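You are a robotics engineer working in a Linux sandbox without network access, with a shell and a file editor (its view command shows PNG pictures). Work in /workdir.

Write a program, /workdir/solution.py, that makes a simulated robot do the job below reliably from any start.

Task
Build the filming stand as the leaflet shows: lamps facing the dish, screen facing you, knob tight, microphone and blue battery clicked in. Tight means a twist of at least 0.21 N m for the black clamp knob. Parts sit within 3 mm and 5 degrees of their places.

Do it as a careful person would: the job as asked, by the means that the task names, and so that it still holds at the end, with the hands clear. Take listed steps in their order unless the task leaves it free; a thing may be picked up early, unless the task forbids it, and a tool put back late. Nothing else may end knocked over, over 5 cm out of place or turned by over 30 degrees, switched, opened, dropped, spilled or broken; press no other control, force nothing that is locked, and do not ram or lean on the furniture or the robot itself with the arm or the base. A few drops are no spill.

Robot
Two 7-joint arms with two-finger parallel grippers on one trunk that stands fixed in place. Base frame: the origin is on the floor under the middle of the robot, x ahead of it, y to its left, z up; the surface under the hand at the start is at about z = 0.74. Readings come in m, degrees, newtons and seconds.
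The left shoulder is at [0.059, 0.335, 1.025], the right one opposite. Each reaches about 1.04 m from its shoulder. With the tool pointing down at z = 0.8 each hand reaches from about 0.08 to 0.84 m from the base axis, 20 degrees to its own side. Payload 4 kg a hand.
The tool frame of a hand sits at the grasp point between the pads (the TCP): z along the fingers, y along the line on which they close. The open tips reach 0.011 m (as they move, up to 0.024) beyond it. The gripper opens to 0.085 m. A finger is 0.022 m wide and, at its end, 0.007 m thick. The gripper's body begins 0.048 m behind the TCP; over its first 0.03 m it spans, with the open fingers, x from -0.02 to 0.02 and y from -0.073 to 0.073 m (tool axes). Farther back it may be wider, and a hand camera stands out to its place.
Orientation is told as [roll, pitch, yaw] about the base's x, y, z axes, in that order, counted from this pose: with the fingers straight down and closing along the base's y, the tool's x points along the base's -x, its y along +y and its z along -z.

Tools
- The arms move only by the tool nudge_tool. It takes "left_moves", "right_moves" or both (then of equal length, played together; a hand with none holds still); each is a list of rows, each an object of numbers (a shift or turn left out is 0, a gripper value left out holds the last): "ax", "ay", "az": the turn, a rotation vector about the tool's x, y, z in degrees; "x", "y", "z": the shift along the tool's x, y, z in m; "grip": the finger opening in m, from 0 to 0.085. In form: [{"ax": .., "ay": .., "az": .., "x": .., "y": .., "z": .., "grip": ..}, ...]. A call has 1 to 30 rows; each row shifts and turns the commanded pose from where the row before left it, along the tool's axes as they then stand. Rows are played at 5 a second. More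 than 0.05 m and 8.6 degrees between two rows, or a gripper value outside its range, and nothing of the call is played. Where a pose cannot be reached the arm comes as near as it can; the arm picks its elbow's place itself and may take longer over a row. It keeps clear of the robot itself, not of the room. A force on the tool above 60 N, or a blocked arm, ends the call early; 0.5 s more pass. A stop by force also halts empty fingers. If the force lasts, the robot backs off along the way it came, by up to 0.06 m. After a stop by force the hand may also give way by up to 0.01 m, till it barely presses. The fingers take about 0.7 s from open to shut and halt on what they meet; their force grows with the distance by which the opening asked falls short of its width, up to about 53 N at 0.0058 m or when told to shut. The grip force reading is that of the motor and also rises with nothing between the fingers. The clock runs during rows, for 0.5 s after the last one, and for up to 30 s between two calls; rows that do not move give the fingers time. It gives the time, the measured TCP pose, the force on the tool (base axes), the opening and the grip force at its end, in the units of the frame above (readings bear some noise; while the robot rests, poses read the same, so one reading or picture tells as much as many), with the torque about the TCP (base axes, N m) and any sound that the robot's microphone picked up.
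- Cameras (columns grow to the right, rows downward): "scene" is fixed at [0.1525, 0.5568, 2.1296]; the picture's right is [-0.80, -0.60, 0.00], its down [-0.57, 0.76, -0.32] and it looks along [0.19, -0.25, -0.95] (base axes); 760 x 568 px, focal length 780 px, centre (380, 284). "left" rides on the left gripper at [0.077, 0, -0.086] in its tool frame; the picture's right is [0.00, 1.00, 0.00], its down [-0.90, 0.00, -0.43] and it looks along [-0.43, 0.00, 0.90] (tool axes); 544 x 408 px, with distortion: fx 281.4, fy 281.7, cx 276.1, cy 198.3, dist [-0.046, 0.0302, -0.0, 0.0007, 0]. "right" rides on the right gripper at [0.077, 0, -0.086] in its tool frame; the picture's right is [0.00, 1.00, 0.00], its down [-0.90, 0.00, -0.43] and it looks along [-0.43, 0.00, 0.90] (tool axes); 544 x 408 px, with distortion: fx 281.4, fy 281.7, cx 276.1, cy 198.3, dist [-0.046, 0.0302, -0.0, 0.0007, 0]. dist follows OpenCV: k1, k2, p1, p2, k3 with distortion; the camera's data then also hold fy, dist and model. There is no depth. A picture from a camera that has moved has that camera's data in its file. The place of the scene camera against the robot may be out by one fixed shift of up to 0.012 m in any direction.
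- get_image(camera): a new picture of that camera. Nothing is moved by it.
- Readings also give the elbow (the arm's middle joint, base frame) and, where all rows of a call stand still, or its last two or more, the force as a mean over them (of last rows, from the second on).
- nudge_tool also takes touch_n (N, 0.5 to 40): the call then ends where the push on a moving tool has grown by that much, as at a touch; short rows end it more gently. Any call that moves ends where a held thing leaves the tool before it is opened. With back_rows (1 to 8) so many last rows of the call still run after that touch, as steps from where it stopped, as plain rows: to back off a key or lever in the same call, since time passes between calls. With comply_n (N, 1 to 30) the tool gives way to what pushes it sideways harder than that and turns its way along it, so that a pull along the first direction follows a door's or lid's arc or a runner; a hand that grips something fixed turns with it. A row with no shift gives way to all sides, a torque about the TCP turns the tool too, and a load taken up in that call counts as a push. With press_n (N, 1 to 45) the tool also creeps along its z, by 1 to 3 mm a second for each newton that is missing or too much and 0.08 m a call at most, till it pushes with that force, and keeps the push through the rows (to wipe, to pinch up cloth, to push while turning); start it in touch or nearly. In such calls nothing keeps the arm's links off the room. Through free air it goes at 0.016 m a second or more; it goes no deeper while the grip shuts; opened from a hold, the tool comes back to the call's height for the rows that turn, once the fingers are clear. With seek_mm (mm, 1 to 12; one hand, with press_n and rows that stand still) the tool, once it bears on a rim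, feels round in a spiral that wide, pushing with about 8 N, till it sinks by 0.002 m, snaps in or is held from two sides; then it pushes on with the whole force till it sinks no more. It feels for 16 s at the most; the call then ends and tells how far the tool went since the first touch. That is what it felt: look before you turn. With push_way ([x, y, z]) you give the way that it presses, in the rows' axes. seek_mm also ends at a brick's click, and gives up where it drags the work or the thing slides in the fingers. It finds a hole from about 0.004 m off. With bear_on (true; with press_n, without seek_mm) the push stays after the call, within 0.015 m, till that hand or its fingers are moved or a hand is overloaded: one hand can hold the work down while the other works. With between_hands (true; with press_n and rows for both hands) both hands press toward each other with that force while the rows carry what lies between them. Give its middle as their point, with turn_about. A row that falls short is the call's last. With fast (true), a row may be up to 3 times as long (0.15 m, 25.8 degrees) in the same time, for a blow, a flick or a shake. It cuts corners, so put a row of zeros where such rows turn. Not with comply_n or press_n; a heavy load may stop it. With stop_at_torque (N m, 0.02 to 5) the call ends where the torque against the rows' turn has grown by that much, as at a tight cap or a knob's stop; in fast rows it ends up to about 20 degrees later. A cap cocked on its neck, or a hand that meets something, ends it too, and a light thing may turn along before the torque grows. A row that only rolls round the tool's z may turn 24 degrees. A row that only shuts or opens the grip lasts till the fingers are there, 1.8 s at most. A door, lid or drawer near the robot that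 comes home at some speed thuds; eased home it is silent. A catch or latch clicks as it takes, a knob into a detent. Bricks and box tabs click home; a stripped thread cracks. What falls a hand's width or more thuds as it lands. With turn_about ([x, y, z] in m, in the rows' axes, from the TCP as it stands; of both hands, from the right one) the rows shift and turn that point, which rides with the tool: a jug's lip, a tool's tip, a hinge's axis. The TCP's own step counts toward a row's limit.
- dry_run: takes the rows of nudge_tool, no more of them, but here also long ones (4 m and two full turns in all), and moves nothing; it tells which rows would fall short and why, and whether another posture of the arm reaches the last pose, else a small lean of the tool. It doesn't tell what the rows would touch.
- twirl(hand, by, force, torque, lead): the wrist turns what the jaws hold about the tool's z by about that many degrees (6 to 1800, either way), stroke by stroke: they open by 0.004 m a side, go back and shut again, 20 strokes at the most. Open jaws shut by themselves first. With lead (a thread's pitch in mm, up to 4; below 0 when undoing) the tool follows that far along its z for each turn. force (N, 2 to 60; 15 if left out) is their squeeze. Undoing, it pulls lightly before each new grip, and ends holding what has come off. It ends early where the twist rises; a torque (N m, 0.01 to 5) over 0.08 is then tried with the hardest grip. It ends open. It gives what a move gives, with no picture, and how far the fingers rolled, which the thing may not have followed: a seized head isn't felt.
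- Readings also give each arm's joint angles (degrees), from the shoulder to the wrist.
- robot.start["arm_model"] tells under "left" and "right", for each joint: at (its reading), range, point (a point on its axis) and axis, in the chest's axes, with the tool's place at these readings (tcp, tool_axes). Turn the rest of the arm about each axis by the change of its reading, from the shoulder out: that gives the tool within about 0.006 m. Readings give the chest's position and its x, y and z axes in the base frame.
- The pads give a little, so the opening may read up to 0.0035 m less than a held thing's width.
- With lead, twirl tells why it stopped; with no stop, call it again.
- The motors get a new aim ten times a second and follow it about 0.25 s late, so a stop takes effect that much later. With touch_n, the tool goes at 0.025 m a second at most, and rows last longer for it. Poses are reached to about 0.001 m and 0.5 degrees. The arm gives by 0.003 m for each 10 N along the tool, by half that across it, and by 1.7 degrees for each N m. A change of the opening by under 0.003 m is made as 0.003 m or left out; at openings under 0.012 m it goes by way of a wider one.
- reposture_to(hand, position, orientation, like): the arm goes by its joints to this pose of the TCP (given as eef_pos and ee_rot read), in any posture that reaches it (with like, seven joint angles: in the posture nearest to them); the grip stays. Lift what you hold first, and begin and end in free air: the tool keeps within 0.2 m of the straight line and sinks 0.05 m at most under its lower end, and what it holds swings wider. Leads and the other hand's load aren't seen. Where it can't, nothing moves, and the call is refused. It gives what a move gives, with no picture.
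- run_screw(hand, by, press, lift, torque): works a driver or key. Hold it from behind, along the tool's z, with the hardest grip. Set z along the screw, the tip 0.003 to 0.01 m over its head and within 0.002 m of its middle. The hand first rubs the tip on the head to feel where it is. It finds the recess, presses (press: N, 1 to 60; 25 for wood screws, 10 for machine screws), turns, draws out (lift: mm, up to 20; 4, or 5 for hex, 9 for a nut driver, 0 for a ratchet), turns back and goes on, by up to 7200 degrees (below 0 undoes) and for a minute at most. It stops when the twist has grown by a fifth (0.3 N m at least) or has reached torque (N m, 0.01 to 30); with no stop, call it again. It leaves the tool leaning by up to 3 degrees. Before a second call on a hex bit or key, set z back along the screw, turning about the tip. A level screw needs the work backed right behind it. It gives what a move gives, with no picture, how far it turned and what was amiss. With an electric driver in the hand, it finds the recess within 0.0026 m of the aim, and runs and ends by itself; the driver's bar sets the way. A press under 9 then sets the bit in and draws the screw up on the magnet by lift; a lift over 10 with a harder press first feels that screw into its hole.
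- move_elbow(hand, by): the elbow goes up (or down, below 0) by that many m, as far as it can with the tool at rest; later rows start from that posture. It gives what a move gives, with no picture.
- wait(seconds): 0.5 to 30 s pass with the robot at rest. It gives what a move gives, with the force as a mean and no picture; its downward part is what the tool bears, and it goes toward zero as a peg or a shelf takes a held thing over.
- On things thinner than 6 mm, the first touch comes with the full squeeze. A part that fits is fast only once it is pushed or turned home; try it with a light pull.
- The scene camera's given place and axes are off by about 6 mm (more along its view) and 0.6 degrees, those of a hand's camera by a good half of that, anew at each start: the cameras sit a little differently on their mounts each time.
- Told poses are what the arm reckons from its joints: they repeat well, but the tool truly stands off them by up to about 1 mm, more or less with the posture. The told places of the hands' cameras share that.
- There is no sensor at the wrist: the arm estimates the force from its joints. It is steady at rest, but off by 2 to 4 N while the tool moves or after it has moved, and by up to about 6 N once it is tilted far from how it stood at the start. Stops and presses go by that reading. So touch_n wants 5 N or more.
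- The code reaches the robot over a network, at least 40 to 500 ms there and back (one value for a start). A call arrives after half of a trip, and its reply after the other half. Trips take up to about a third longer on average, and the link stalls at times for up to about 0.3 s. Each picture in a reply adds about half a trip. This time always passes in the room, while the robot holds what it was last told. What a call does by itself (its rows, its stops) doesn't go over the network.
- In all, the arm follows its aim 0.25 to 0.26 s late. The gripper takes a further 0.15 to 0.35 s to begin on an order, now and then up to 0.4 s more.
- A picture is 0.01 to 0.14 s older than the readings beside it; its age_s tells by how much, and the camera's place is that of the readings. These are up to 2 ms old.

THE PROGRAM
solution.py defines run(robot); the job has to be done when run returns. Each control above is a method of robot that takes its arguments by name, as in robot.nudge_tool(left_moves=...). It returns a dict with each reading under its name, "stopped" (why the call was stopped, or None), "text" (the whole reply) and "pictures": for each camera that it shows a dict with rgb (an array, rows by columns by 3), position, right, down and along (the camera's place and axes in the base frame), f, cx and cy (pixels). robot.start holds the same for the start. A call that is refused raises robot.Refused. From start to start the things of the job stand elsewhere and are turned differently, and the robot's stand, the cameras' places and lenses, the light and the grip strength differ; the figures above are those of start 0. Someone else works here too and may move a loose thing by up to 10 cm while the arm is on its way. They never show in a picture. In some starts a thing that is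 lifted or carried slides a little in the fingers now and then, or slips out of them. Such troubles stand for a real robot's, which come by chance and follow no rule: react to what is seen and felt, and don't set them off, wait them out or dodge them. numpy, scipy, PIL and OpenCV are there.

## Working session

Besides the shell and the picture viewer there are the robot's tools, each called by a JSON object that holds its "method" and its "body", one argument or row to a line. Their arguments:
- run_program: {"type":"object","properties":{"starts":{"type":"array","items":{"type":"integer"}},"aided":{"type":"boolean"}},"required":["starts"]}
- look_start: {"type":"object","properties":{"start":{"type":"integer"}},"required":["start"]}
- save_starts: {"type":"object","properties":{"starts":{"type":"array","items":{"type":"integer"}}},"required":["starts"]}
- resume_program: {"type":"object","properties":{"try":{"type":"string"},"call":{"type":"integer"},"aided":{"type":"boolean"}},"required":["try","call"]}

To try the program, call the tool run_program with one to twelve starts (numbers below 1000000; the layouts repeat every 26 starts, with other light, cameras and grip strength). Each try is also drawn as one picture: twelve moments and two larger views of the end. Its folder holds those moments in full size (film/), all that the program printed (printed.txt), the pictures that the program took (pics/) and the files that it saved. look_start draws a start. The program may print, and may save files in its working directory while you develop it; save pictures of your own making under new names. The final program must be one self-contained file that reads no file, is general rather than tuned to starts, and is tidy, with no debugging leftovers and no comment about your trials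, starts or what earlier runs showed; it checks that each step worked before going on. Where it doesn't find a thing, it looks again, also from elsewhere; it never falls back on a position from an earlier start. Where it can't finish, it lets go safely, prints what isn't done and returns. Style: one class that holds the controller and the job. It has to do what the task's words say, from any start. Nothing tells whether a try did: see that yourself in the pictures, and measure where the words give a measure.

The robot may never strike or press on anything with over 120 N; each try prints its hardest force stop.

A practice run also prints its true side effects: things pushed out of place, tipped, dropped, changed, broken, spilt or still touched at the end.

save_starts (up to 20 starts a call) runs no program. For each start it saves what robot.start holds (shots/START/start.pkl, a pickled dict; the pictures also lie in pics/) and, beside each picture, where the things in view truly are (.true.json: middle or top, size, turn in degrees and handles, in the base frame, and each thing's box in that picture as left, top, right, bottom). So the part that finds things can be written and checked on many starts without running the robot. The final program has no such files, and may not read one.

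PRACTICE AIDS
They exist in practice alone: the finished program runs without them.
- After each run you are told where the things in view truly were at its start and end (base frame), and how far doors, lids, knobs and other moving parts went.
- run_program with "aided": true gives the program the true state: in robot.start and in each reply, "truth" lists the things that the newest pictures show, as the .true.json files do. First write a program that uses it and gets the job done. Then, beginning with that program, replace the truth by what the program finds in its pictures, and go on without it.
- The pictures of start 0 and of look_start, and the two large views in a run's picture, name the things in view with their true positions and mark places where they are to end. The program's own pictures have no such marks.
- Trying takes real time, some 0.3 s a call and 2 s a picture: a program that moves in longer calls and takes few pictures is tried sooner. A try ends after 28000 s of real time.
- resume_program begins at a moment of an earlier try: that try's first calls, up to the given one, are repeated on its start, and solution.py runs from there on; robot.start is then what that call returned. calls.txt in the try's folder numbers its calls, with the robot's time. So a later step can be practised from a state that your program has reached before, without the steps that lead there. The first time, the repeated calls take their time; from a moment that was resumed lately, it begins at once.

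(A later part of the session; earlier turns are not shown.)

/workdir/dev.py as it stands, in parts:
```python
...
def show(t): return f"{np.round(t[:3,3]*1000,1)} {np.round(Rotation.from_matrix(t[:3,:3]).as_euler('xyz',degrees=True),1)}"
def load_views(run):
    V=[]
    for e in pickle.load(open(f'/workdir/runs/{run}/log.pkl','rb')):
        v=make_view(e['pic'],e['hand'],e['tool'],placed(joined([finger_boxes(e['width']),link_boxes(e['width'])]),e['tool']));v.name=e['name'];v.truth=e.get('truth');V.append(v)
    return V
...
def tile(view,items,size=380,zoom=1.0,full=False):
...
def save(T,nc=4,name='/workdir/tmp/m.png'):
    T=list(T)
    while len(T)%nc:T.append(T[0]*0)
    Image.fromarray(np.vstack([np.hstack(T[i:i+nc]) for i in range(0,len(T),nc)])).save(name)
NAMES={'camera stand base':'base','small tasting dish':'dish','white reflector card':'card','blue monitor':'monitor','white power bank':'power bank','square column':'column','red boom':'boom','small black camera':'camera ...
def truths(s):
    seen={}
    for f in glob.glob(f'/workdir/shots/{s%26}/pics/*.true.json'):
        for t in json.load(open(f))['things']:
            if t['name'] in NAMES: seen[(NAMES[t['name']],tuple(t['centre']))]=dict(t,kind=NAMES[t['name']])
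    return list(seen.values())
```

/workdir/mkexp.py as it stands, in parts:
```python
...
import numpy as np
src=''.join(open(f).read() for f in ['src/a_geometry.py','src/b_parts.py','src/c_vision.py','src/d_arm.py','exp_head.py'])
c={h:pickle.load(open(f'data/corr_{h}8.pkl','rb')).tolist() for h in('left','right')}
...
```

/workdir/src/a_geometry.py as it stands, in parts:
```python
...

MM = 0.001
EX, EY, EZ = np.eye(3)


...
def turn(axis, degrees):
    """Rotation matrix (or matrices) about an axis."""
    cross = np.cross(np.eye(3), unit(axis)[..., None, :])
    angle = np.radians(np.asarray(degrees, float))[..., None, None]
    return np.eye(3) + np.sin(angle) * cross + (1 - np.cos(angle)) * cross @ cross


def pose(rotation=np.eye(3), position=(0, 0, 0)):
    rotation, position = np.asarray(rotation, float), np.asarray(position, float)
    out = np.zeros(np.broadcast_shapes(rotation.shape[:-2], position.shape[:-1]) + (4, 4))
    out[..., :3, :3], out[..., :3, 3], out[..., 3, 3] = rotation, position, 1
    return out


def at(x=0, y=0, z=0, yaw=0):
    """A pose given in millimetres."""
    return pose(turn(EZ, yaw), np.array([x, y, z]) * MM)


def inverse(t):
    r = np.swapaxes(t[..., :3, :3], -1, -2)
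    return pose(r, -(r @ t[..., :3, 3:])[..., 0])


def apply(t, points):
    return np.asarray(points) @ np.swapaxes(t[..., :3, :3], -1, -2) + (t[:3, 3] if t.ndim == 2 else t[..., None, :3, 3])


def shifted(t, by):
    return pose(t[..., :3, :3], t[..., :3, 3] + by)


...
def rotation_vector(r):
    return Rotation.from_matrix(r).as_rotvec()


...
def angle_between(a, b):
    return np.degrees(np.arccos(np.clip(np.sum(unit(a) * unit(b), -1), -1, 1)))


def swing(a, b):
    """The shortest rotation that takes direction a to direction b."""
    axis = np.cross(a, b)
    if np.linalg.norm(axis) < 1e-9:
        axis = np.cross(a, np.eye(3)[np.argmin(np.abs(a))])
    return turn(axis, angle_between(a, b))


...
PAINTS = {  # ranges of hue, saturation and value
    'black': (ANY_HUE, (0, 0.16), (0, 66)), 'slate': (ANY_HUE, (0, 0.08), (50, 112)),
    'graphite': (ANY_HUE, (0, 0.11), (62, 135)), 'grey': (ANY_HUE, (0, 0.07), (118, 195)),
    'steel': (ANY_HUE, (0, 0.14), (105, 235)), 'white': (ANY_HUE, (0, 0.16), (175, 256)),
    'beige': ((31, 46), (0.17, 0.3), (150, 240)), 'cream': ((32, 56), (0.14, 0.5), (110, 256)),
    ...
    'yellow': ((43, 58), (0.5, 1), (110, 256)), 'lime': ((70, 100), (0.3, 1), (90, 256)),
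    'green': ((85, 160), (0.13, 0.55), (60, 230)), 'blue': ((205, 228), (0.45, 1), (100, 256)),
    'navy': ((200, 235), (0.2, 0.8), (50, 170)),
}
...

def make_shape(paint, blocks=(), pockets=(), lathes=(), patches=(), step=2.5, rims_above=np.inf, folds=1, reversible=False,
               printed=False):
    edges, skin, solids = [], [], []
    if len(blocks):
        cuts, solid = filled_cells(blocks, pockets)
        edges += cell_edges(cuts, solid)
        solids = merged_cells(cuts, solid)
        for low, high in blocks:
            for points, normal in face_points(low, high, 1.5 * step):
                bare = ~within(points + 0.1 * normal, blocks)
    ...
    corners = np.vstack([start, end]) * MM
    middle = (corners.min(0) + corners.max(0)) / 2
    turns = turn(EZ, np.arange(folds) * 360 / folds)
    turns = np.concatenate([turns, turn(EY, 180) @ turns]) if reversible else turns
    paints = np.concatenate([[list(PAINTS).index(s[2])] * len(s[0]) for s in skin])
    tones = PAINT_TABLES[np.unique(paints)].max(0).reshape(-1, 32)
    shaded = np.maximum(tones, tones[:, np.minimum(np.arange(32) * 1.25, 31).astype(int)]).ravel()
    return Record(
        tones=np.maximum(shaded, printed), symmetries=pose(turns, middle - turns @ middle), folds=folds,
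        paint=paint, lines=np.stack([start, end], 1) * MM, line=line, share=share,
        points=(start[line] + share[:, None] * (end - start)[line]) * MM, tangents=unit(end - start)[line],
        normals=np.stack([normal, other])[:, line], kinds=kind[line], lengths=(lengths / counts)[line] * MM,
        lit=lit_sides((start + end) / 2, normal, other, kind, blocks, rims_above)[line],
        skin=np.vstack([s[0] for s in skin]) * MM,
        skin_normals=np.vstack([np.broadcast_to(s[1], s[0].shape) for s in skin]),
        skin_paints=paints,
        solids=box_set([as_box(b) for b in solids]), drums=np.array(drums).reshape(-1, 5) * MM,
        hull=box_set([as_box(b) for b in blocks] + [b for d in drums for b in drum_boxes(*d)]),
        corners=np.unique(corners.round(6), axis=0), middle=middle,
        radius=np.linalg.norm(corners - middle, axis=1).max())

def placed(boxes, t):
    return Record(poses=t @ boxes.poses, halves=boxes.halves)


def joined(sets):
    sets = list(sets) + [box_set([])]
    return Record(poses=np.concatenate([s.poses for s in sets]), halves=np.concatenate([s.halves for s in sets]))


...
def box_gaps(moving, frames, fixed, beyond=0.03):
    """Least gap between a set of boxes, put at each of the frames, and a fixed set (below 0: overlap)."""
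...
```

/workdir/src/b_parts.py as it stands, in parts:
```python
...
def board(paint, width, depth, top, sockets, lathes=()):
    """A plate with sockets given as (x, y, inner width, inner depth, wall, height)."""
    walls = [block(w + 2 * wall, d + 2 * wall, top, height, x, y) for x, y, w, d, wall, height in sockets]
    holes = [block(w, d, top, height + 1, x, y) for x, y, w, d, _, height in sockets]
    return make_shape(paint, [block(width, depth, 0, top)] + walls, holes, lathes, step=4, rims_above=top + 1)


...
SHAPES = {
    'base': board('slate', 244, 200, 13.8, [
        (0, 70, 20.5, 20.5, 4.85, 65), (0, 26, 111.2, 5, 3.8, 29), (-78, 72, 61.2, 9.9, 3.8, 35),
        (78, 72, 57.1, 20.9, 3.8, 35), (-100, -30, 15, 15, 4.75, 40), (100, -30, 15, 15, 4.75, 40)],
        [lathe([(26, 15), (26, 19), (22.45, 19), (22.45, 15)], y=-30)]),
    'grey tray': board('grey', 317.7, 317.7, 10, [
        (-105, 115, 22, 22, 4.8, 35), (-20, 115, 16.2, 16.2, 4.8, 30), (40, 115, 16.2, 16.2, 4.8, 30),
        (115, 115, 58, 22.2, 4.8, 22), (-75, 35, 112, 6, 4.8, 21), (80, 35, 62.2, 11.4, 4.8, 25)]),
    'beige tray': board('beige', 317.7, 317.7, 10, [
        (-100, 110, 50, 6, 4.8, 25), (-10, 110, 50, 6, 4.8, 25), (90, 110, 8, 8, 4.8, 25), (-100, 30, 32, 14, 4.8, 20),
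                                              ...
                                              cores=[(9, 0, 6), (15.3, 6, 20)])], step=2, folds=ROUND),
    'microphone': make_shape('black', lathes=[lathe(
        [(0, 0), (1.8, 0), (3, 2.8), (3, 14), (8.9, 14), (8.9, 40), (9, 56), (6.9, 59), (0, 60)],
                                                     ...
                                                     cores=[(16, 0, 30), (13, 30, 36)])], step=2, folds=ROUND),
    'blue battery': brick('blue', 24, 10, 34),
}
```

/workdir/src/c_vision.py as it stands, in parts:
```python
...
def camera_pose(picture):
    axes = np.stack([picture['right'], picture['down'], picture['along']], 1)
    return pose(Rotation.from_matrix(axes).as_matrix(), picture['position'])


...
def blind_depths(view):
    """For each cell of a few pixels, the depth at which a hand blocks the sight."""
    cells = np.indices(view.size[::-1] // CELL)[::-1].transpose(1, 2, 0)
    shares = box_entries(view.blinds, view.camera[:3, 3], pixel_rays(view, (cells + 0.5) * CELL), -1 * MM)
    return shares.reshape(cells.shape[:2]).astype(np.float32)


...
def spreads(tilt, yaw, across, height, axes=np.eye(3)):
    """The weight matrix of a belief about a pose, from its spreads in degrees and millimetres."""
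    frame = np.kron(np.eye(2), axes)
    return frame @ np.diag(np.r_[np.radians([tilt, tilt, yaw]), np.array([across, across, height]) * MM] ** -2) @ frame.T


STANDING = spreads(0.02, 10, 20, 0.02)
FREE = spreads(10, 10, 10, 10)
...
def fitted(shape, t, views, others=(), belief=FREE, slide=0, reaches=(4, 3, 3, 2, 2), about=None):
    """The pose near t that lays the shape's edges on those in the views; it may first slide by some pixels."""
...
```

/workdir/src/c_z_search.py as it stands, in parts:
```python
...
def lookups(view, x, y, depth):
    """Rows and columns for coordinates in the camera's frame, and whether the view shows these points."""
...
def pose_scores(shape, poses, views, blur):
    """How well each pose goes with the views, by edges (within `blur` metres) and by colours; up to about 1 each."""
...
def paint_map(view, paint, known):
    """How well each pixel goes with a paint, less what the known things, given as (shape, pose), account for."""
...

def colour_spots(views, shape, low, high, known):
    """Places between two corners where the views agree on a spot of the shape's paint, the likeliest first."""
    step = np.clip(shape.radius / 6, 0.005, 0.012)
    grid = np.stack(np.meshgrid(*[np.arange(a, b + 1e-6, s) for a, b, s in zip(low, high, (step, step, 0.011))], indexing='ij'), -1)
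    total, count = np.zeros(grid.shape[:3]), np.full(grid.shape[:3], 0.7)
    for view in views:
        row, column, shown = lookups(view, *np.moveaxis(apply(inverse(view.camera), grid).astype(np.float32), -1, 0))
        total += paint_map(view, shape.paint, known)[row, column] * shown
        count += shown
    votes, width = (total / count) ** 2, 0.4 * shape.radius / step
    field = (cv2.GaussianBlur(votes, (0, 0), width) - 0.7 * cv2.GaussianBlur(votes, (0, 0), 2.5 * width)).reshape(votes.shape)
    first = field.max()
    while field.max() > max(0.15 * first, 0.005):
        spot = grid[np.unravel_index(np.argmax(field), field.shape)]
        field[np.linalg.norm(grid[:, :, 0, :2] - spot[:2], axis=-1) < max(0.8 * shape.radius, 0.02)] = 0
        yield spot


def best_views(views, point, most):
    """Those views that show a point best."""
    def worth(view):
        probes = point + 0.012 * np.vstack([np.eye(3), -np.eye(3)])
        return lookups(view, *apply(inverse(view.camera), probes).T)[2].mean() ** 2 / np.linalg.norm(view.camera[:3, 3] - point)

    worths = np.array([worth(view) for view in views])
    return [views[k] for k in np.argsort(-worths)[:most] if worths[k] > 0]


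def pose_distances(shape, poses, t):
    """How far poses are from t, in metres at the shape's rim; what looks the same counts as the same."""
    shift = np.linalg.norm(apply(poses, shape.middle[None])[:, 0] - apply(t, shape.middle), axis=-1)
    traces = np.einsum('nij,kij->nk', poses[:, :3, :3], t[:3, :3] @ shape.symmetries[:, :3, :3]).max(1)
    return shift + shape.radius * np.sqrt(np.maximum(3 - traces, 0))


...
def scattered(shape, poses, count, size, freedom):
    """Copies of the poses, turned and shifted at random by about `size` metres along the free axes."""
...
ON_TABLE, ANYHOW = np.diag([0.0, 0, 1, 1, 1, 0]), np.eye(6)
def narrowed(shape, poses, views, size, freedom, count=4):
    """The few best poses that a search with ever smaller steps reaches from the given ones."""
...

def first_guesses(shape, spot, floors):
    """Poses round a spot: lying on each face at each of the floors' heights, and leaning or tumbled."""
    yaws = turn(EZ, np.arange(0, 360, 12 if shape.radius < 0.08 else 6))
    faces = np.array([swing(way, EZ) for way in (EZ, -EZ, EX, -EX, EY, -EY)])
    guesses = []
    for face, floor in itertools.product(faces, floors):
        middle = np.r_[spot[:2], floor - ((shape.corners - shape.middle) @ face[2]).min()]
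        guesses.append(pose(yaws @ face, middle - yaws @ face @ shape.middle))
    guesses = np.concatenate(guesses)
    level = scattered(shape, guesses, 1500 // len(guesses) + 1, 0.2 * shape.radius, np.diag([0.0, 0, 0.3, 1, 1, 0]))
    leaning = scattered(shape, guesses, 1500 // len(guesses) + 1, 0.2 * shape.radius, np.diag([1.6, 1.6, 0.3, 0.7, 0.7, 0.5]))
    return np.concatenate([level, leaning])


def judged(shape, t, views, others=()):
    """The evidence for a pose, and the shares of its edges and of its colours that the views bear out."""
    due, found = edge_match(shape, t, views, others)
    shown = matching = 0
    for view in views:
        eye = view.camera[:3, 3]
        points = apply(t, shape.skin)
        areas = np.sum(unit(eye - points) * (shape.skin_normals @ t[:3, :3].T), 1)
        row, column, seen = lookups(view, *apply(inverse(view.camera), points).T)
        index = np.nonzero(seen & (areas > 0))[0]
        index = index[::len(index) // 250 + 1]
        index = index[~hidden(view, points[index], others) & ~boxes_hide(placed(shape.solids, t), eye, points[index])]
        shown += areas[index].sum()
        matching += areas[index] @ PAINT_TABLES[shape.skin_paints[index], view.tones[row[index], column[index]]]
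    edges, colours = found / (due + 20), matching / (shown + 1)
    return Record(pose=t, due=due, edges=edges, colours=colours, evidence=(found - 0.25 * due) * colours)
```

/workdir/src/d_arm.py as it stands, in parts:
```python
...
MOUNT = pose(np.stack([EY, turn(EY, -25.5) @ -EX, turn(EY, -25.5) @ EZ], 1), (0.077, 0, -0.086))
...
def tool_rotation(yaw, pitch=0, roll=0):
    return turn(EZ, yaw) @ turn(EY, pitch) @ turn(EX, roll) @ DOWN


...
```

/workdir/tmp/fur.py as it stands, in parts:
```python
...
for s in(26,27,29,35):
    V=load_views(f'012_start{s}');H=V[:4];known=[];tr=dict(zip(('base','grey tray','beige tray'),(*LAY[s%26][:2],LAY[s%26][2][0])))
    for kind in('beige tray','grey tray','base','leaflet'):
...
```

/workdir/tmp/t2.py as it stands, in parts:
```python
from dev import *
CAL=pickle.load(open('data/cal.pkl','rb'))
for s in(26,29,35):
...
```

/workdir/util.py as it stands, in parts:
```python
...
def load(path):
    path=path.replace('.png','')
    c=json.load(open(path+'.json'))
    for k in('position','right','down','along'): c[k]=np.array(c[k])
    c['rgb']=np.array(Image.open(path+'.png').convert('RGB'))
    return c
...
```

View /workdir/tmp/m.png

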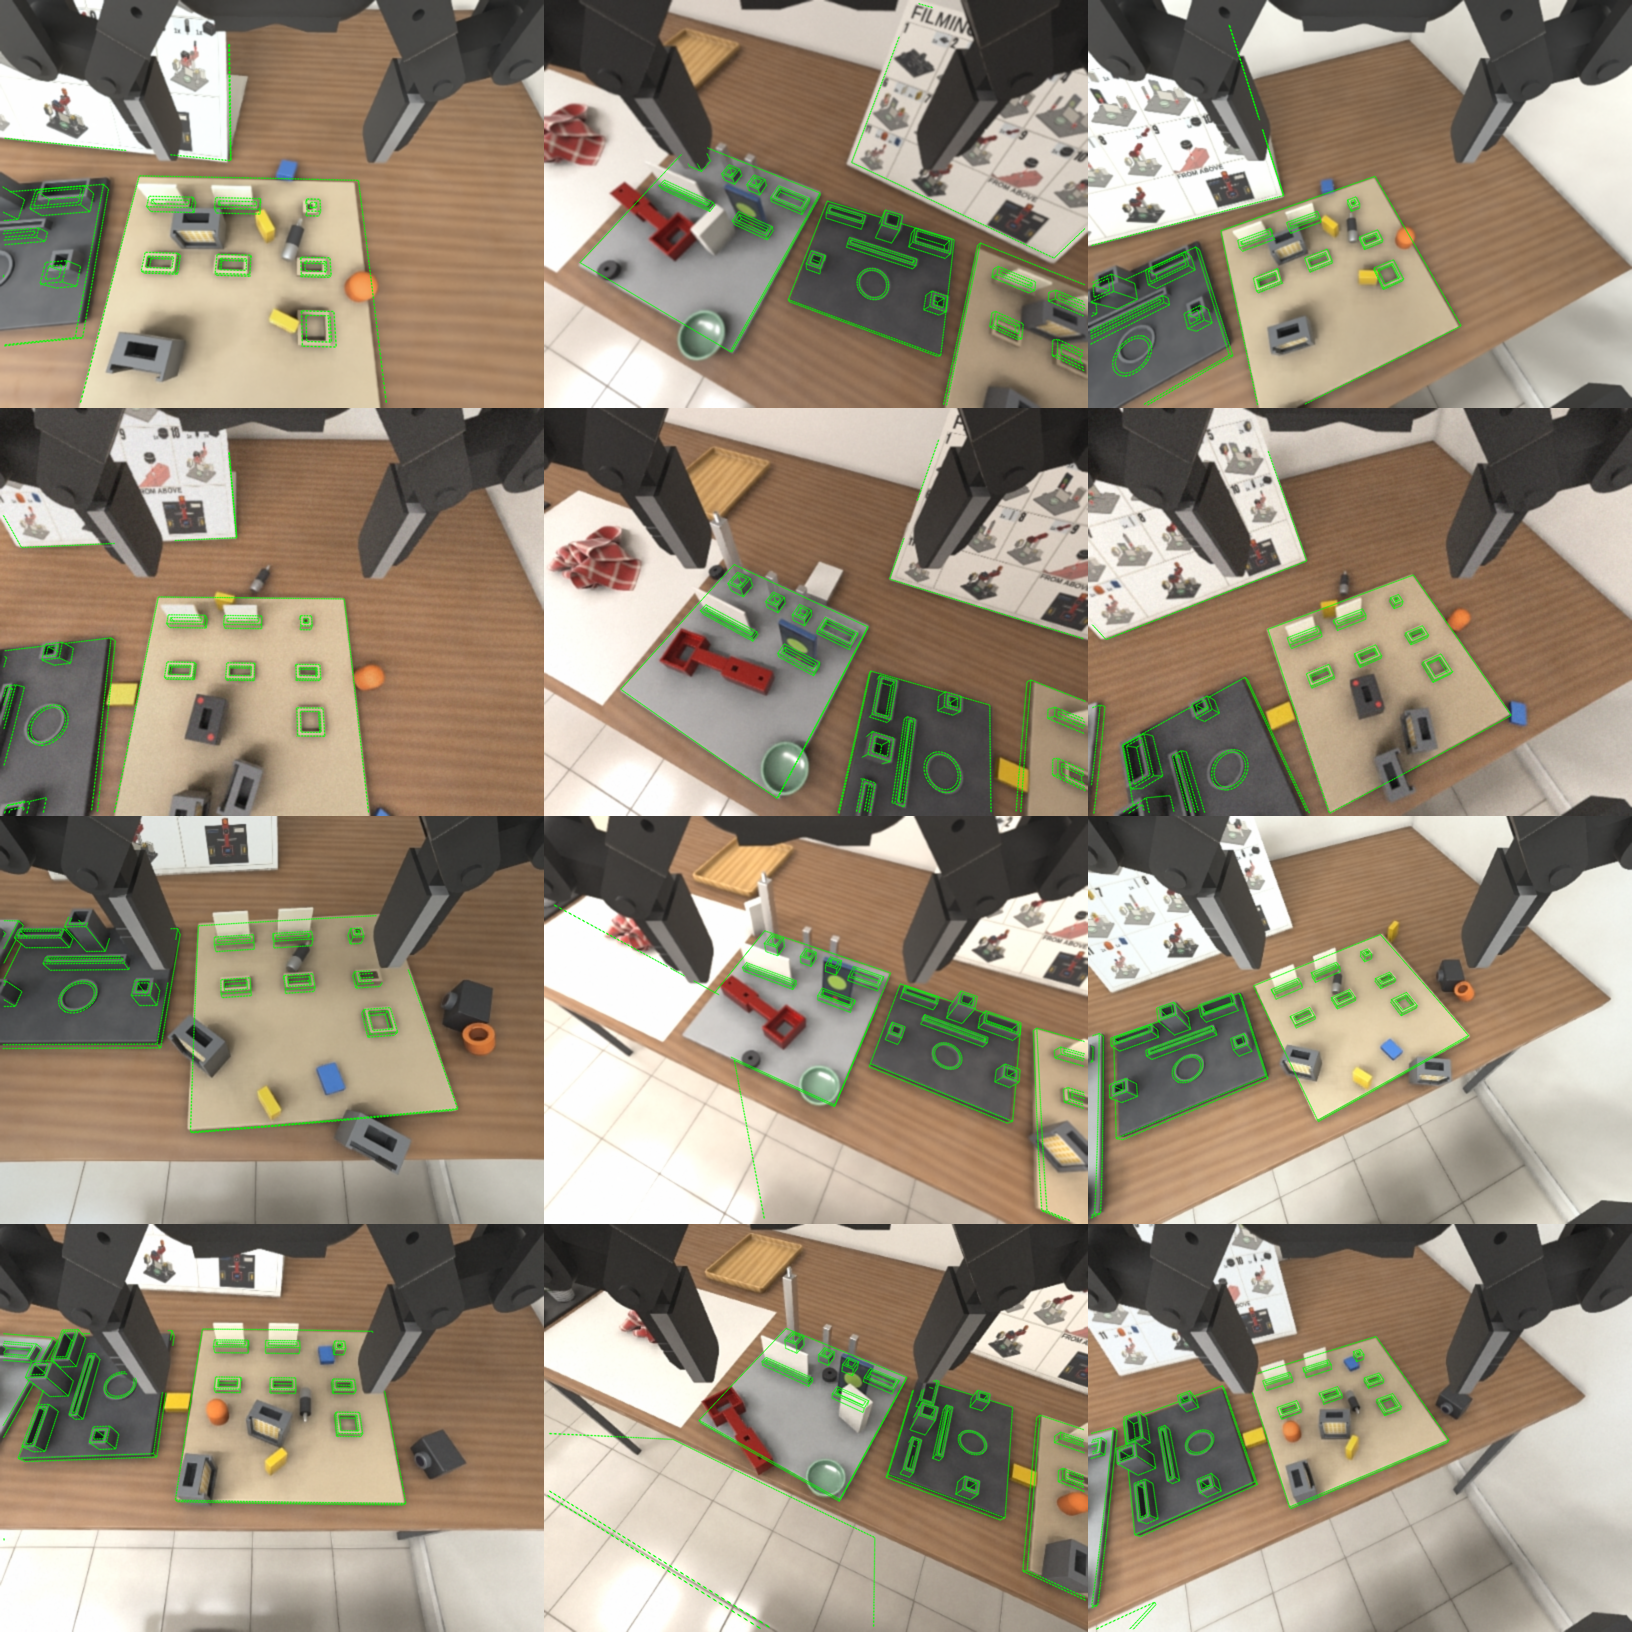

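```bash
cd /workdir && cat >> src/c_z_search.py <<'E'


def is_plausible(found):
    return found.due > 60 and found.edges > 0.36 and found.colours > 0.45


def is_certain(found):
    return found.due > 300 and found.edges > 0.56 and found.colours > 0.65


def best_fit(shape, guesses, views, known, size, freedom=ANYHOW, belief=FREE):
    """The best pose that the search and the fit reach from the guesses; `lead` is its lead over the next best."""
    results = [judged(shape, fitted(shape, t, views, known, belief), views, known) for t in narrowed(shape, guesses, views, size, freedom)]
    best = max(results, key=lambda found: found.evidence)
    rivals = [found.evidence for found in results if pose_distances(shape, found.pose[None], best.pose)[0] > 0.5 * shape.radius]
    best.lead = 1 - max(rivals + [0]) / max(best.evidence, 1)
    return best


def search(shape, views, known, low, high, floors, masking=True):
    """The likeliest pose of a loose part between two corners, or None."""
    taken, results = joined(placed(other.solids if len(other.solids.poses) else other.hull, t) for other, t in known), []
    for spot in itertools.islice(colour_spots(views, shape, low, high, known * masking), 8):
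        near = best_views(views, spot, 8)
        if len(near) > 1:
            found = best_fit(shape, first_guesses(shape, spot, floors), near, known, 0.2 * shape.radius)
            sunk = min(floors) - apply(found.pose, shape.corners)[:, 2].min()
            if is_plausible(found) and sunk < 5 * MM and box_gaps(shape.hull, found.pose, taken)[0] > -9 * MM:
                results.append(found)
                if is_certain(found):
                    break
    return max(results, key=lambda found: found.edges * found.colours * min(found.due, 400), default=None)
E
cat > tmp/det.py <<'E'
from dev import *
CAL=pickle.load(open('data/cal.pkl','rb'));T=[]
for s in map(int,sys.argv[1:]):
    V=load_views(f'012_start{s}');M,F=CAL[s]
    for v in V: v.camera=v.told@M[v.hand];v.blind_depths=blind_depths(v)
    known=[(SHAPES[k],t) for k,t in zip(('base','grey tray','beige tray'),F)];TR=truths(s);tx=F[1][0,3]
    sh=SHAPES['leaflet'];R=turn(EZ,np.arange(-130,-49,5))@turn(EX,-30);g=pose(R,(tx+0.27,(F[1][1,3]+F[2][1,3])/2,0.741))
    j=best_fit(sh,scattered(sh,g,150,0.07,np.diag([0,0,0.1,1,1,0])),V,known,0.03,ON_TABLE,STANDING);known.append((sh,j.pose));print('leaflet',show(j.pose),'%.2f %.2f %.2f'%(j.edges,j.colours,j.lead))
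    def rep(kind,j,t0):
        if j is None: print(kind,'none');return
        sh=SHAPES[kind];c=apply(j.pose,sh.middle);e=min([np.linalg.norm(c-t['centre']) for t in TR if t['kind']==kind],default=0)
        print(f"{kind:14s} t {time.time()-t0:.1f} err {e*1000:.1f} c {np.round((c-[0,0,.74])*1000)} tilt {angle_between(j.pose[:3,2],EZ):.0f} due {j.due:.0f} e {j.edges:.2f} c {j.colours:.2f} lead {j.lead:.2f}")
        known.append((sh,j.pose))
        if kind in('head','camera','microphone','knob','blue battery','power bank','windshield'): T.extend(tile(v,[(sh,j.pose)],size=200) for v in best_views(V,c,2))
    for kind,f,x,y in[('card',1,-75,35),('monitor',1,80,35),('column',1,-105,115),('stalk',1,-20,115),('stalk',1,40,115),('diffuser',2,-100,110),('diffuser',2,-10,110)]:
        t0=time.time();sh=SHAPES[kind];g=np.array([F[f]@at(x,y,10,yaw) for yaw in(0,180)])
        rep(kind,best_fit(sh,scattered(sh,g,100,0.002,ANYHOW),best_views(V,apply(g[0],sh.middle),8),known,0.001,belief=spreads(2,3,2,0.3)),t0)
    for kind in ['boom','dish','windshield','yellow battery','yellow battery','blue battery','power bank','head','head','camera','microphone','knob']:
        t0=time.time();sh=SHAPES[kind];rep(kind,search(sh,V,known,(tx-0.21,-0.65,0.747),(tx+0.3,0.72,0.747+min(sh.radius*1.3,0.05)),(0.74,0.75)),t0)
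save(T,8)
E
python tmp/det.py 35 29; df -h /workdir | tail -1
```

```text
leaflet [956.5 -15.4 741. ] [-30.   -0.  -95.4] 0.71 0.80 0.91
card           t 0.2 err 0.6 c [711. 450.  50.] tilt 1 due 2117 e 0.64 c 0.84 lead 1.00
monitor        t 0.2 err 0.6 c [697. 295.  67.] tilt 0 due 2438 e 0.71 c 0.53 lead 0.43
column         t 0.2 err 0.9 c [793. 473. 102.] tilt 0 due 2848 e 0.65 c 0.78 lead 1.00
stalk          t 0.2 err 0.7 c [785. 389.  55.] tilt 1 due 1032 e 0.62 c 0.89 lead 1.00
stalk          t 0.1 err 0.5 c [780. 328.  55.] tilt 0 due 1185 e 0.61 c 0.87 lead 1.00
diffuser       t 0.2 err 1.4 c [ 784. -133.   42.] tilt 2 due 1153 e 0.66 c 0.86 lead 1.00
diffuser       t 0.2 err 89.3 c [ 784. -223.   43.] tilt 4 due 910 e 0.56 c 0.89 lead 1.00
boom           t 1.7 err 2.2 c [533. 454.  28.] tilt 1 due 6560 e 0.65 c 0.91 lead 0.48
dish           t 0.9 err 0.7 c [512. 270.  23.] tilt 0 due 2339 e 0.80 c 0.83 lead 1.00
windshield     t 0.7 err 1.1 c [ 647. -120.   29.] tilt 2 due 981 e 0.57 c 0.86 lead 0.23
yellow battery t 0.7 err 1.1 c [676. -50.   6.] tilt 89 due 1685 e 0.74 c 0.93 lead 1.00
yellow battery t 0.7 err 0.6 c [ 564. -209.   30.] tilt 179 due 1062 e 0.75 c 0.78 lead 1.00
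blue battery   t 0.8 err 0.0 c [ 768. -300.   15.] tilt 92 due 898 e 0.77 c 0.78 lead 1.00
power bank none
head           t 2.1 err 1.0 c [ 620. -200.   35.] tilt 0 due 3495 e 0.69 c 0.86 lead 1.00
head           t 1.4 err 0.9 c [ 536. -105.   35.] tilt 0 due 3927 e 0.72 c 0.76 lead 0.56
camera         t 5.4 err 1.4 c [ 576. -440.   20.] tilt 90 due 2173 e 0.67 c 0.59 lead 0.20
microphone     t 2.3 err 0.0 c [ 663. -257.   19.] tilt 90 due 1044 e 0.73 c 0.78 lead 1.00
knob           t 3.4 err 0.0 c [733. 357.  20.] tilt 2 due 852 e 0.71 c 0.66 lead 0.69
leaflet [913.1   4.4 741. ] [-30.   -0.  -86.9] 0.64 0.81 1.00
card           t 0.1 err 0.5 c [668. 465.  50.] tilt 1 due 1862 e 0.58 c 0.77 lead 1.00
monitor        t 0.2 err 0.3 c [668. 310.  67.] tilt 0 due 2308 e 0.70 c 0.50 lead 0.45
column         t 0.1 err 0.6 c [748. 495. 103.] tilt 0 due 2653 e 0.57 c 0.81 lead 1.00
stalk          t 0.1 err 0.6 c [748. 410.  55.] tilt 0 due 1027 e 0.59 c 0.92 lead 1.00
stalk          t 0.1 err 0.2 c [748. 350.  55.] tilt 0 due 1246 e 0.58 c 0.91 lead 1.00
diffuser       t 0.1 err 0.8 c [ 734. -133.   40.] tilt 0 due 1347 e 0.67 c 0.82 lead 1.00
diffuser       t 0.2 err 89.5 c [ 738. -223.   41.] tilt 3 due 1077 e 0.65 c 0.83 lead 1.00
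boom           t 1.4 err 0.2 c [582. 437.  26.] tilt 1 due 6884 e 0.69 c 0.81 lead 0.58
dish           t 0.8 err 0.3 c [487. 265.  23.] tilt 1 due 2234 e 0.74 c 0.80 lead 1.00
windshield     t 0.6 err 0.4 c [ 565. -455.   19.] tilt 145 due 1228 e 0.75 c 0.80 lead 1.00
yellow battery t 0.7 err 0.4 c [ 487. -185.   30.] tilt 0 due 1075 e 0.75 c 0.80 lead 1.00
yellow battery t 0.6 err 0.2 c [ 783. -408.   20.] tilt 179 due 771 e 0.77 c 0.94 lead 0.56
blue battery   t 2.5 err 0.0 c [ 518. -259.   15.] tilt 91 due 1041 e 0.81 c 0.63 lead 1.00
power bank none
head           t 1.7 err 0.5 c [ 449. -292.   30.] tilt 12 due 2877 e 0.75 c 0.91 lead 0.61
head           t 2.0 err 0.5 c [ 552. -104.   35.] tilt 0 due 3866 e 0.70 c 0.78 lead 0.65
camera         t 0.9 err 1.3 c [ 616. -448.   20.] tilt 91 due 2328 e 0.57 c 0.70 lead 0.34
microphone     t 0.7 err 0.0 c [ 702. -231.   19.] tilt 90 due 992 e 0.75 c 0.74 lead 1.00
knob           t 3.8 err 0.0 c [743.  18.  25.] tilt 107 due 737 e 0.43 c 0.97 lead 0.77
/dev/vda        252G  1.9G   80G   3% /
```

View /workdir/tmp/m.png

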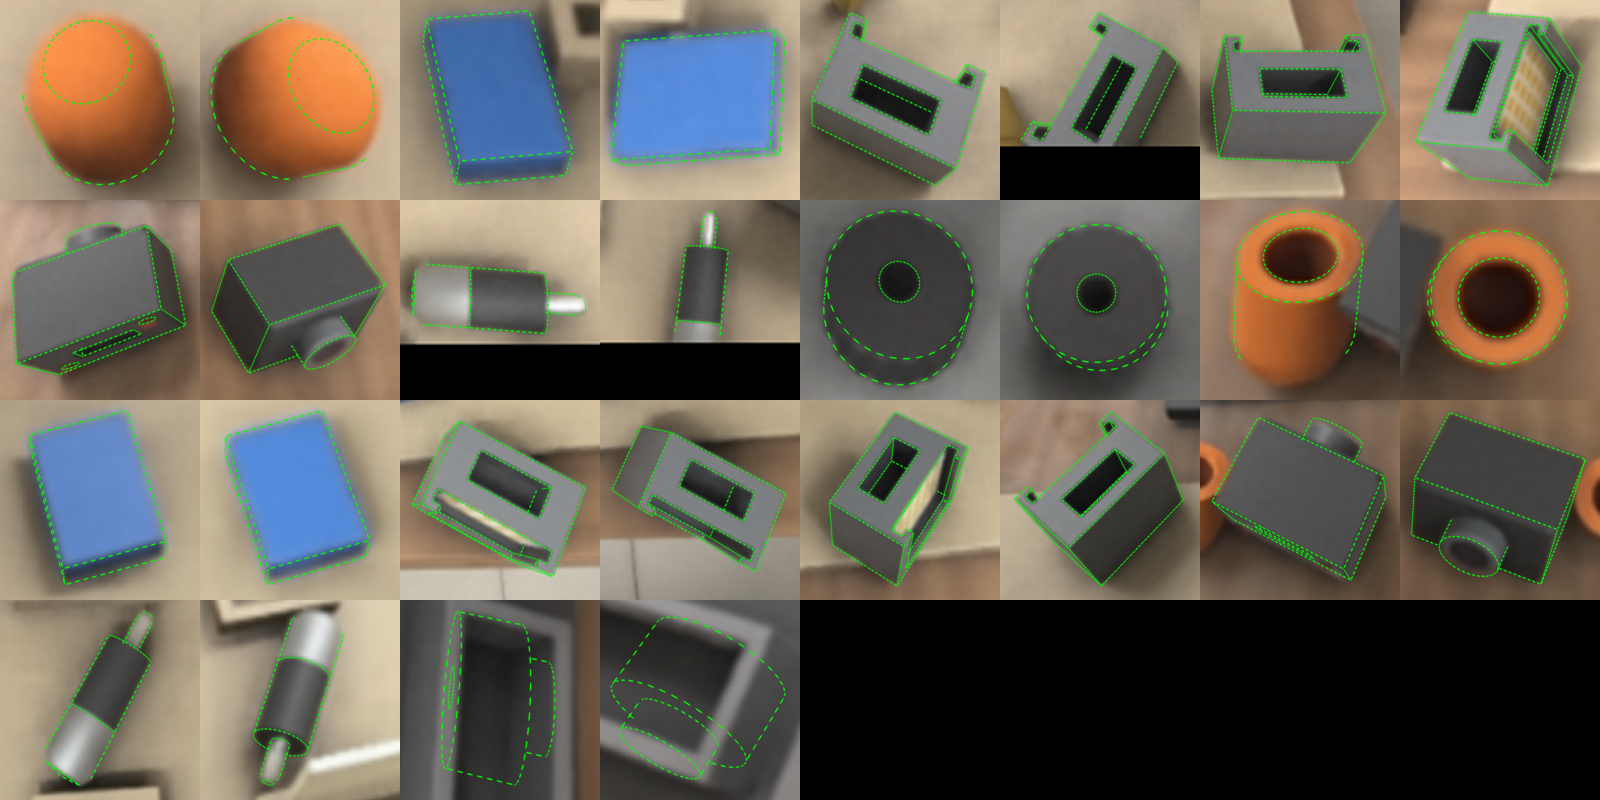

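```bash
cd /workdir && sed -i "s/'black': (ANY_HUE, (0, 0.16), (0, 66))/'black': (ANY_HUE, (0, 0.16), (0, 76))/; s/'blue': ((205, 228), (0.45, 1), (100, 256))/'blue': ((205, 230), (0.38, 1), (85, 256))/; s/'navy': ((200, 235), (0.2, 0.8), (50, 170))/'navy': ((198, 240), (0.12, 0.8), (40, 180))/; s/'white': (ANY_HUE, (0, 0.16), (175, 256))/'white': (ANY_HUE, (0, 0.16), (165, 256))/" src/a_geometry.py && cat > tmp/seed.py <<'E'
from dev import *
CAL=pickle.load(open('data/cal.pkl','rb'));T=[]
for s in (35,29):
    V=load_views(f'012_start{s}');M,F=CAL[s]
    for v in V: v.camera=v.told@M[v.hand];v.blind_depths=blind_depths(v)
    known=[(SHAPES[k],t) for k,t in zip(('base','grey tray','beige tray'),F)];TR=truths(s);tx=F[1][0,3]
    known.append((SHAPES['leaflet'],pose(turn(EZ,-95.4 if s==35 else -86.9)@turn(EX,-30),(.9565,-.0154,.741) if s==35 else (.9131,.0044,.741))))
    for t in TR:
        if t['kind'] in('card','monitor','stalk','column','diffuser','head'):
            sh=SHAPES[t['kind']];known.append((sh,pose(turn(EZ,t['yaw']),[*t['centre'][:2],0.75])))
    for kind in('power bank','knob'):
        sh=SHAPES[kind];g=colour_spots(V,sh,(tx-0.21,-0.65,0.747),(tx+0.3,0.72,0.747+min(sh.radius*1.3,0.05)),known)
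        print(kind,[t['centre'] for t in TR if t['kind']==kind],*[np.round(x*1000) for x in itertools.islice(g,12)])
        v=g.gi_frame.f_locals['votes'].max(2)[::-1,::-1];T.append(np.repeat(cv2.resize(v,(800,300),interpolation=cv2.INTER_NEAREST)[...,None]*255,3,2).astype(np.uint8))
save(T,2)
E
python tmp/seed.py
```

```text
power bank [[0.65, 0.273, 0.792]] [779. 629. 791.] [554. 612. 769.] [675. 612. 747.] [632. 612. 747.] [744. 603. 791.] [805. 664. 780.] [545. 655. 747.] [ 459. -261.  769.] [588. 638. 791.] [709. 638. 758.] [805. 707. 780.] [822. 621. 780.]
knob [] [ 599. -450.  747.] [744. 355. 758.] [ 579. -460.  747.] [ 594. -430.  747.] [ 659. -260.  758.] [ 559. -455.  769.] [674. 265. 758.] [ 559. -435.  769.] [ 579. -480.  747.] [ 599. -470.  747.] [ 579. -415.  769.] [559. 465. 758.]
power bank [[0.802, 0.561, 0.782]] [501. 612. 747.] [544. 612. 758.] [613. 612. 758.] [760. 655. 791.] [492. 655. 747.] [734. 621. 769.] [578. 638. 747.] [535. 655. 769.] [820. 638. 747.] [578. 586. 791.] [743. 699. 747.] [656. 621. 780.]
knob [] [ 628. -465.  769.] [ 608. -460.  769.] [ 708. -235.  758.] [ 628. -445.  769.] [ 603. -440.  769.] [488. 390. 758.] [ 613. -480.  747.] [ 633. -485.  747.] [ 603. -420.  769.] [ 588. -455.  769.] [ 648. -460.  758.] [513. 260. 747.]
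```

View /workdir/tmp/m.png

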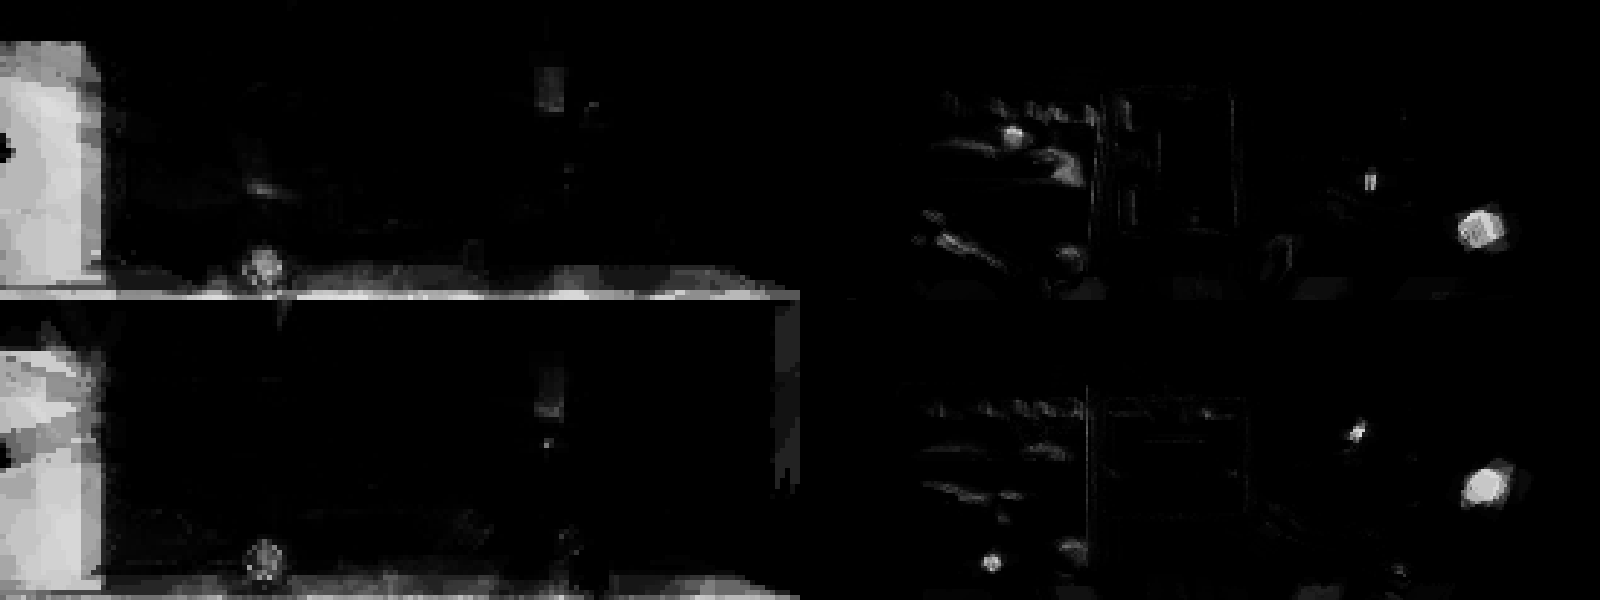

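```bash
cd /workdir && python - <<'E'
s=open('src/c_z_search.py').read()
# votes split out
old=s[s.index("def colour_spots("):s.index("def best_views(")]
new='''def colour_votes(views, paint, points, known=()):
    """The share of the views in which each point lies on a paint."""
    total, count = np.zeros(points.shape[:-1]), np.full(points.shape[:-1], 0.7)
    for view in views:
        row, column, shown = lookups(view, *np.moveaxis(apply(inverse(view.camera), points).astype(np.float32), -1, 0))
        total += paint_map(view, paint, known)[row, column] * shown
        count += shown
    return total / count


def grid_between(low, high, steps):
    return np.stack(np.meshgrid(*[np.arange(a, b + 1e-6, s) for a, b, s in zip(low, high, steps)], indexing='ij'), -1)


def colour_spots(shape, views, known, low, high):
    """Places between two corners where the views agree on a spot of the shape's paint, the likeliest first."""
    step = np.clip(shape.radius / 6, 0.005, 0.012)
    grid = grid_between(low, high, (step, step, 0.011))
    votes, width = colour_votes(views, shape.paint, grid, known) ** 2, 0.4 * shape.radius / step
    field = (cv2.GaussianBlur(votes, (0, 0), width) - 0.7 * cv2.GaussianBlur(votes, (0, 0), 2.5 * width)).reshape(votes.shape)
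    first = field.max()
    while field.max() > max(0.15 * first, 0.005):
        spot = grid[np.unravel_index(np.argmax(field), field.shape)]
        field[np.linalg.norm(grid[:, :, 0, :2] - spot[:2], axis=-1) < max(0.8 * shape.radius, 0.02)] = 0
        yield spot


'''
s=s.replace(old,new)
old=s[s.index("def first_guesses("):s.index("def judged(")]
new='''FACES = np.array([swing(way, EZ) for way in (EZ, -EZ, EX, -EX, EY, -EY)])


def floor_heights(known, points):
    """The height of the table, or of the board that lies on it, under each point."""
    heights = np.full(len(points), TABLE)
    for shape, t in known:
        if shape.floor:
            heights[(np.abs(apply(inverse(t), points)[:, :2]) < shape.hull.halves[0, :2]).all(1)] = TABLE + shape.floor
    return heights


def lying_poses(shape, yaw_step):
    """The different ways in which a shape lies flat at height 0, with its middle over the origin."""
    poses = []
    for face, yaw in itertools.product(FACES, range(0, 360, yaw_step)):
        r = turn(EZ, yaw) @ face
        t = pose(r, -((shape.corners - shape.middle) @ face[2]).min() * EZ - r @ shape.middle)
        if not poses or pose_distances(shape, np.array(poses), t).min() > 0.14 * shape.radius:
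            poses.append(t)
    return np.array(poses)


def first_guesses(shape, spot, known):
    """Poses round a spot: lying flat on whatever floors there are, and leaning."""
    floors = np.unique(floor_heights(known, spot + 0.7 * shape.radius * FACES[:, 2]))
    guesses = np.concatenate([shifted(lying_poses(shape, 10), [*spot[:2], floor]) for floor in floors])
    return np.concatenate([scattered(shape, guesses, 1500 // len(guesses) + 1, 0.2 * shape.radius, np.diag(freedom))
                           for freedom in ([0, 0, 0.3, 1, 1, 0], [1.6, 1.6, 0.3, 0.7, 0.7, 0.5])])


def swept_spots(shape, views, known, low, high):
    """Places where the shape fits best when it is tried all over whatever has its paint."""
    step, lying = 0.22 * shape.radius, lying_poses(shape, 20)
    points = grid_between(low, high, (step, step, 1)).reshape(-1, 3)
    points[:, 2] = floor_heights(known, points)
    points = points[colour_votes(views, shape.paint, points + 0.01 * EZ) > 0.35]
    tiles, scores = (points[:, :2] // 0.08) @ (1, 100), np.zeros(len(points))
    for tile in np.unique(tiles):
        here = points[tiles == tile]
        poses = shifted(lying, here[:, None]).reshape(-1, 4, 4)
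        edges, colours = pose_scores(shape, poses, best_views(views, here.mean(0), 5), 0.45 * step)
        scores[tiles == tile] = (edges + np.minimum(colours, 0.5)).reshape(len(here), -1).max(1)
    while scores.max(initial=0) > 0.3:
        spot = points[np.argmax(scores)]
        scores[np.linalg.norm(points - spot, axis=1) < 0.8 * shape.radius] = 0
        yield spot + 0.015 * EZ


'''
s=s.replace(old,new)
old=s[s.index("def search("):]
new='''def is_buried(shape, t, known):
    """Whether a pose would have the shape sunk in the table or in something else."""
    points = apply(t, shape.skin[::len(shape.skin) // 400 + 1])
    sunk = points[:, 2] < TABLE - 3 * MM
    for other, where in known:
        boxes = placed(other.solids if len(other.solids.poses) else other.hull, where)
        sunk |= (np.abs((points - boxes.poses[:, None, :3, 3]) @ boxes.poses[:, :3, :3]) < boxes.halves[:, None] - MM).all(-1).any(0)
        if other is shape and pose_distances(shape, where[None], t)[0] < 0.4 * shape.radius:
            return True
    return sunk.mean() > 0.05


def search(shape, views, known, low, high):
    """The likeliest pose of a loose part between two corners, or None."""
    results = []
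    for spot in itertools.chain(*[itertools.islice(spots(shape, views, known, low, high), most)
                                  for spots, most in ((colour_spots, 3), (swept_spots, 6))]):
        near = best_views(views, spot, 8)
        if len(near) > 1:
            found = best_fit(shape, first_guesses(shape, spot, known), near, known, 0.2 * shape.radius)
            if is_plausible(found) and not is_buried(shape, found.pose, known):
                results.append(found)
                if is_certain(found):
                    break
    return max(results, key=lambda found: found.edges * found.colours * min(found.due, 400), default=None)
'''
s=s.replace(old,new)
s=s.replace("found.edges > 0.56 and found.colours > 0.65","found.edges > 0.54 and found.colours > 0.6")
open('src/c_z_search.py','w').write(s)
s=open('src/a_geometry.py').read()
s=s.replace("step=2.5, rims_above=np.inf, folds=1, reversible=False,\n               printed=False):","step=2.5, floor=0, folds=1, reversible=False, printed=False):\n    \"\"\"A solid model.  Boards have a floor; folds and reversible tell how it can be turned and look the same.\"\"\"")
s=s.replace("kind, blocks, rims_above)[line]","kind, blocks, floor + 1 if floor else np.inf)[line]")
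s=s.replace("symmetries=pose(turns, middle - turns @ middle), folds=folds,","symmetries=pose(turns, middle - turns @ middle), folds=folds, floor=floor * MM,")
s=s.replace("MM = 0.001\n","MM = 0.001\nTABLE = 0.74\n")
open('src/a_geometry.py','w').write(s)
s=open('src/b_parts.py').read()
s=s.replace("rims_above=top + 1","floor=top")
open('src/b_parts.py','w').write(s)
E
sed -i 's/,(0.74,0.75)),t0)/),t0)/; s/^        print(f"{kind:14s}/        if not is_certain(j) or e>0.002 and kind!="diffuser" or time.time()-t0>1.5: print(f"{kind:14s}/; s/if kind in(.head.*): T.extend/if kind in("camera","knob","power bank","microphone"): T.extend/' tmp/det.py; python tmp/det.py 35 29 26 27
python - <<'E'
import sys;sys.path.insert(0,'/workdir')
from dev import *
for h in('left','right'):
    A=[]
    for s in range(12):
        st=pickle.load(open(f'/workdir/shots/{s}/start.pkl','rb'));r,p,y=st[h+'_ee_rot'];T=pose(tool_rotation(y,p,r),st[h+'_eef_pos']);m=inverse(MOUNT)@inverse(T)@camera_pose(st['pictures'][h]);A.append(np.r_[m[:3,3]*1000,np.degrees(rotation_vector(m[:3,:3]))])
    print(h,np.mean(A,0),np.std(A,0))
E
```

```text
leaflet [956.5 -15.4 741. ] [-30.   -0.  -95.4] 0.71 0.81 1.00
power bank     t 2.6 err 568.9 c [ 966. -200.   36.] tilt 30 due 1167 e 0.57 c 0.95 lead 0.41
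head           t 1.5 err 1.0 c [ 620. -200.   35.] tilt 0 due 3491 e 0.69 c 0.86 lead 0.83
head           t 1.8 err 0.9 c [ 536. -105.   35.] tilt 0 due 3927 e 0.72 c 0.76 lead 0.77
microphone     t 2.2 err 0.0 c [ 663. -257.   19.] tilt 90 due 1044 e 0.73 c 0.86 lead 1.00
knob           t 13.4 err 0.0 c [736. 358.  21.] tilt 54 due 903 e 0.49 c 0.86 lead 0.39
leaflet [913.1   4.5 741. ] [-30.   -0.  -86.9] 0.64 0.83 1.00
power bank     t 5.1 err 0.9 c [802. 561.  43.] tilt 1 due 1457 e 0.54 c 0.76 lead 1.00
head           t 1.9 err 0.6 c [ 449. -291.   30.] tilt 12 due 2885 e 0.74 c 0.91 lead 0.45
head           t 1.7 err 0.5 c [ 553. -104.   35.] tilt 0 due 3856 e 0.70 c 0.78 lead 1.00
microphone     t 1.8 err 0.0 c [ 702. -231.   19.] tilt 90 due 990 e 0.75 c 0.82 lead 1.00
leaflet [712.3 103.1 741. ] [-30.  -0. -97.] 0.65 0.82 1.00
column         t 0.1 err 2.1 c [598. 597. 104.] tilt 0 due 2785 e 0.49 c 0.87 lead 1.00
stalk          t 0.2 err 1.5 c [598. 511.  54.] tilt 1 due 962 e 0.49 c 0.97 lead 1.00
stalk          t 0.1 err 1.3 c [598. 451.  55.] tilt 1 due 1132 e 0.48 c 0.97 lead 1.00
windshield     t 1.8 err 1.3 c [ 495. -279.   28.] tilt 3 due 759 e 0.52 c 0.86 lead 0.03
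power bank     t 5.7 err 454.9 c [736.  81.  13.] tilt 90 due 1268 e 0.52 c 1.00 lead 0.16
head           t 1.7 err 1.4 c [420. -45.  35.] tilt 0 due 3581 e 0.67 c 0.75 lead 0.52
head           t 1.8 err 1.3 c [561. -83.  35.] tilt 0 due 3988 e 0.65 c 0.87 lead 0.63
camera         t 0.7 err 10.5 c [296.   0.  34.] tilt 147 due 1743 e 0.55 c 0.74 lead 0.59
knob           t 7.7 err 0.0 c [340. 583.  20.] tilt 1 due 994 e 0.76 c 0.48 lead 1.00
leaflet [770.1  12.6 741. ] [-30.   -0.  -86.9] 0.68 0.83 1.00
stalk          t 0.1 err 0.8 c [595. 408.  56.] tilt 0 due 1218 e 0.53 c 0.97 lead 1.00
diffuser       t 0.1 err 1.9 c [ 594. -129.   42.] tilt 3 due 1435 e 0.52 c 0.76 lead 1.00
diffuser       t 0.2 err 89.3 c [ 595. -219.   43.] tilt 5 due 1114 e 0.53 c 0.80 lead 1.00
windshield     t 2.7 err 0.7 c [ 505. -410.   22.] tilt 18 due 697 e 0.54 c 0.94 lead 1.00
head           t 1.8 err 0.6 c [ 330. -170.   35.] tilt 0 due 3273 e 0.70 c 0.82 lead 0.47
head           t 1.7 err 0.4 c [ 364. -230.   35.] tilt 0 due 2651 e 0.66 c 0.76 lead 0.48
microphone     t 1.9 err 0.0 c [ 682. -248.    9.] tilt 90 due 758 e 0.67 c 0.75 lead 1.00
left [-1.51 -0.42  0.27 -0.01 -0.02 -0.  ] [0.17 0.15 0.15 0.06 0.03 0.05]
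right [ 0.93  0.55  0.59 -0.01 -0.    0.  ] [0.17 0.18 0.12 0.06 0.02 0.04]
```

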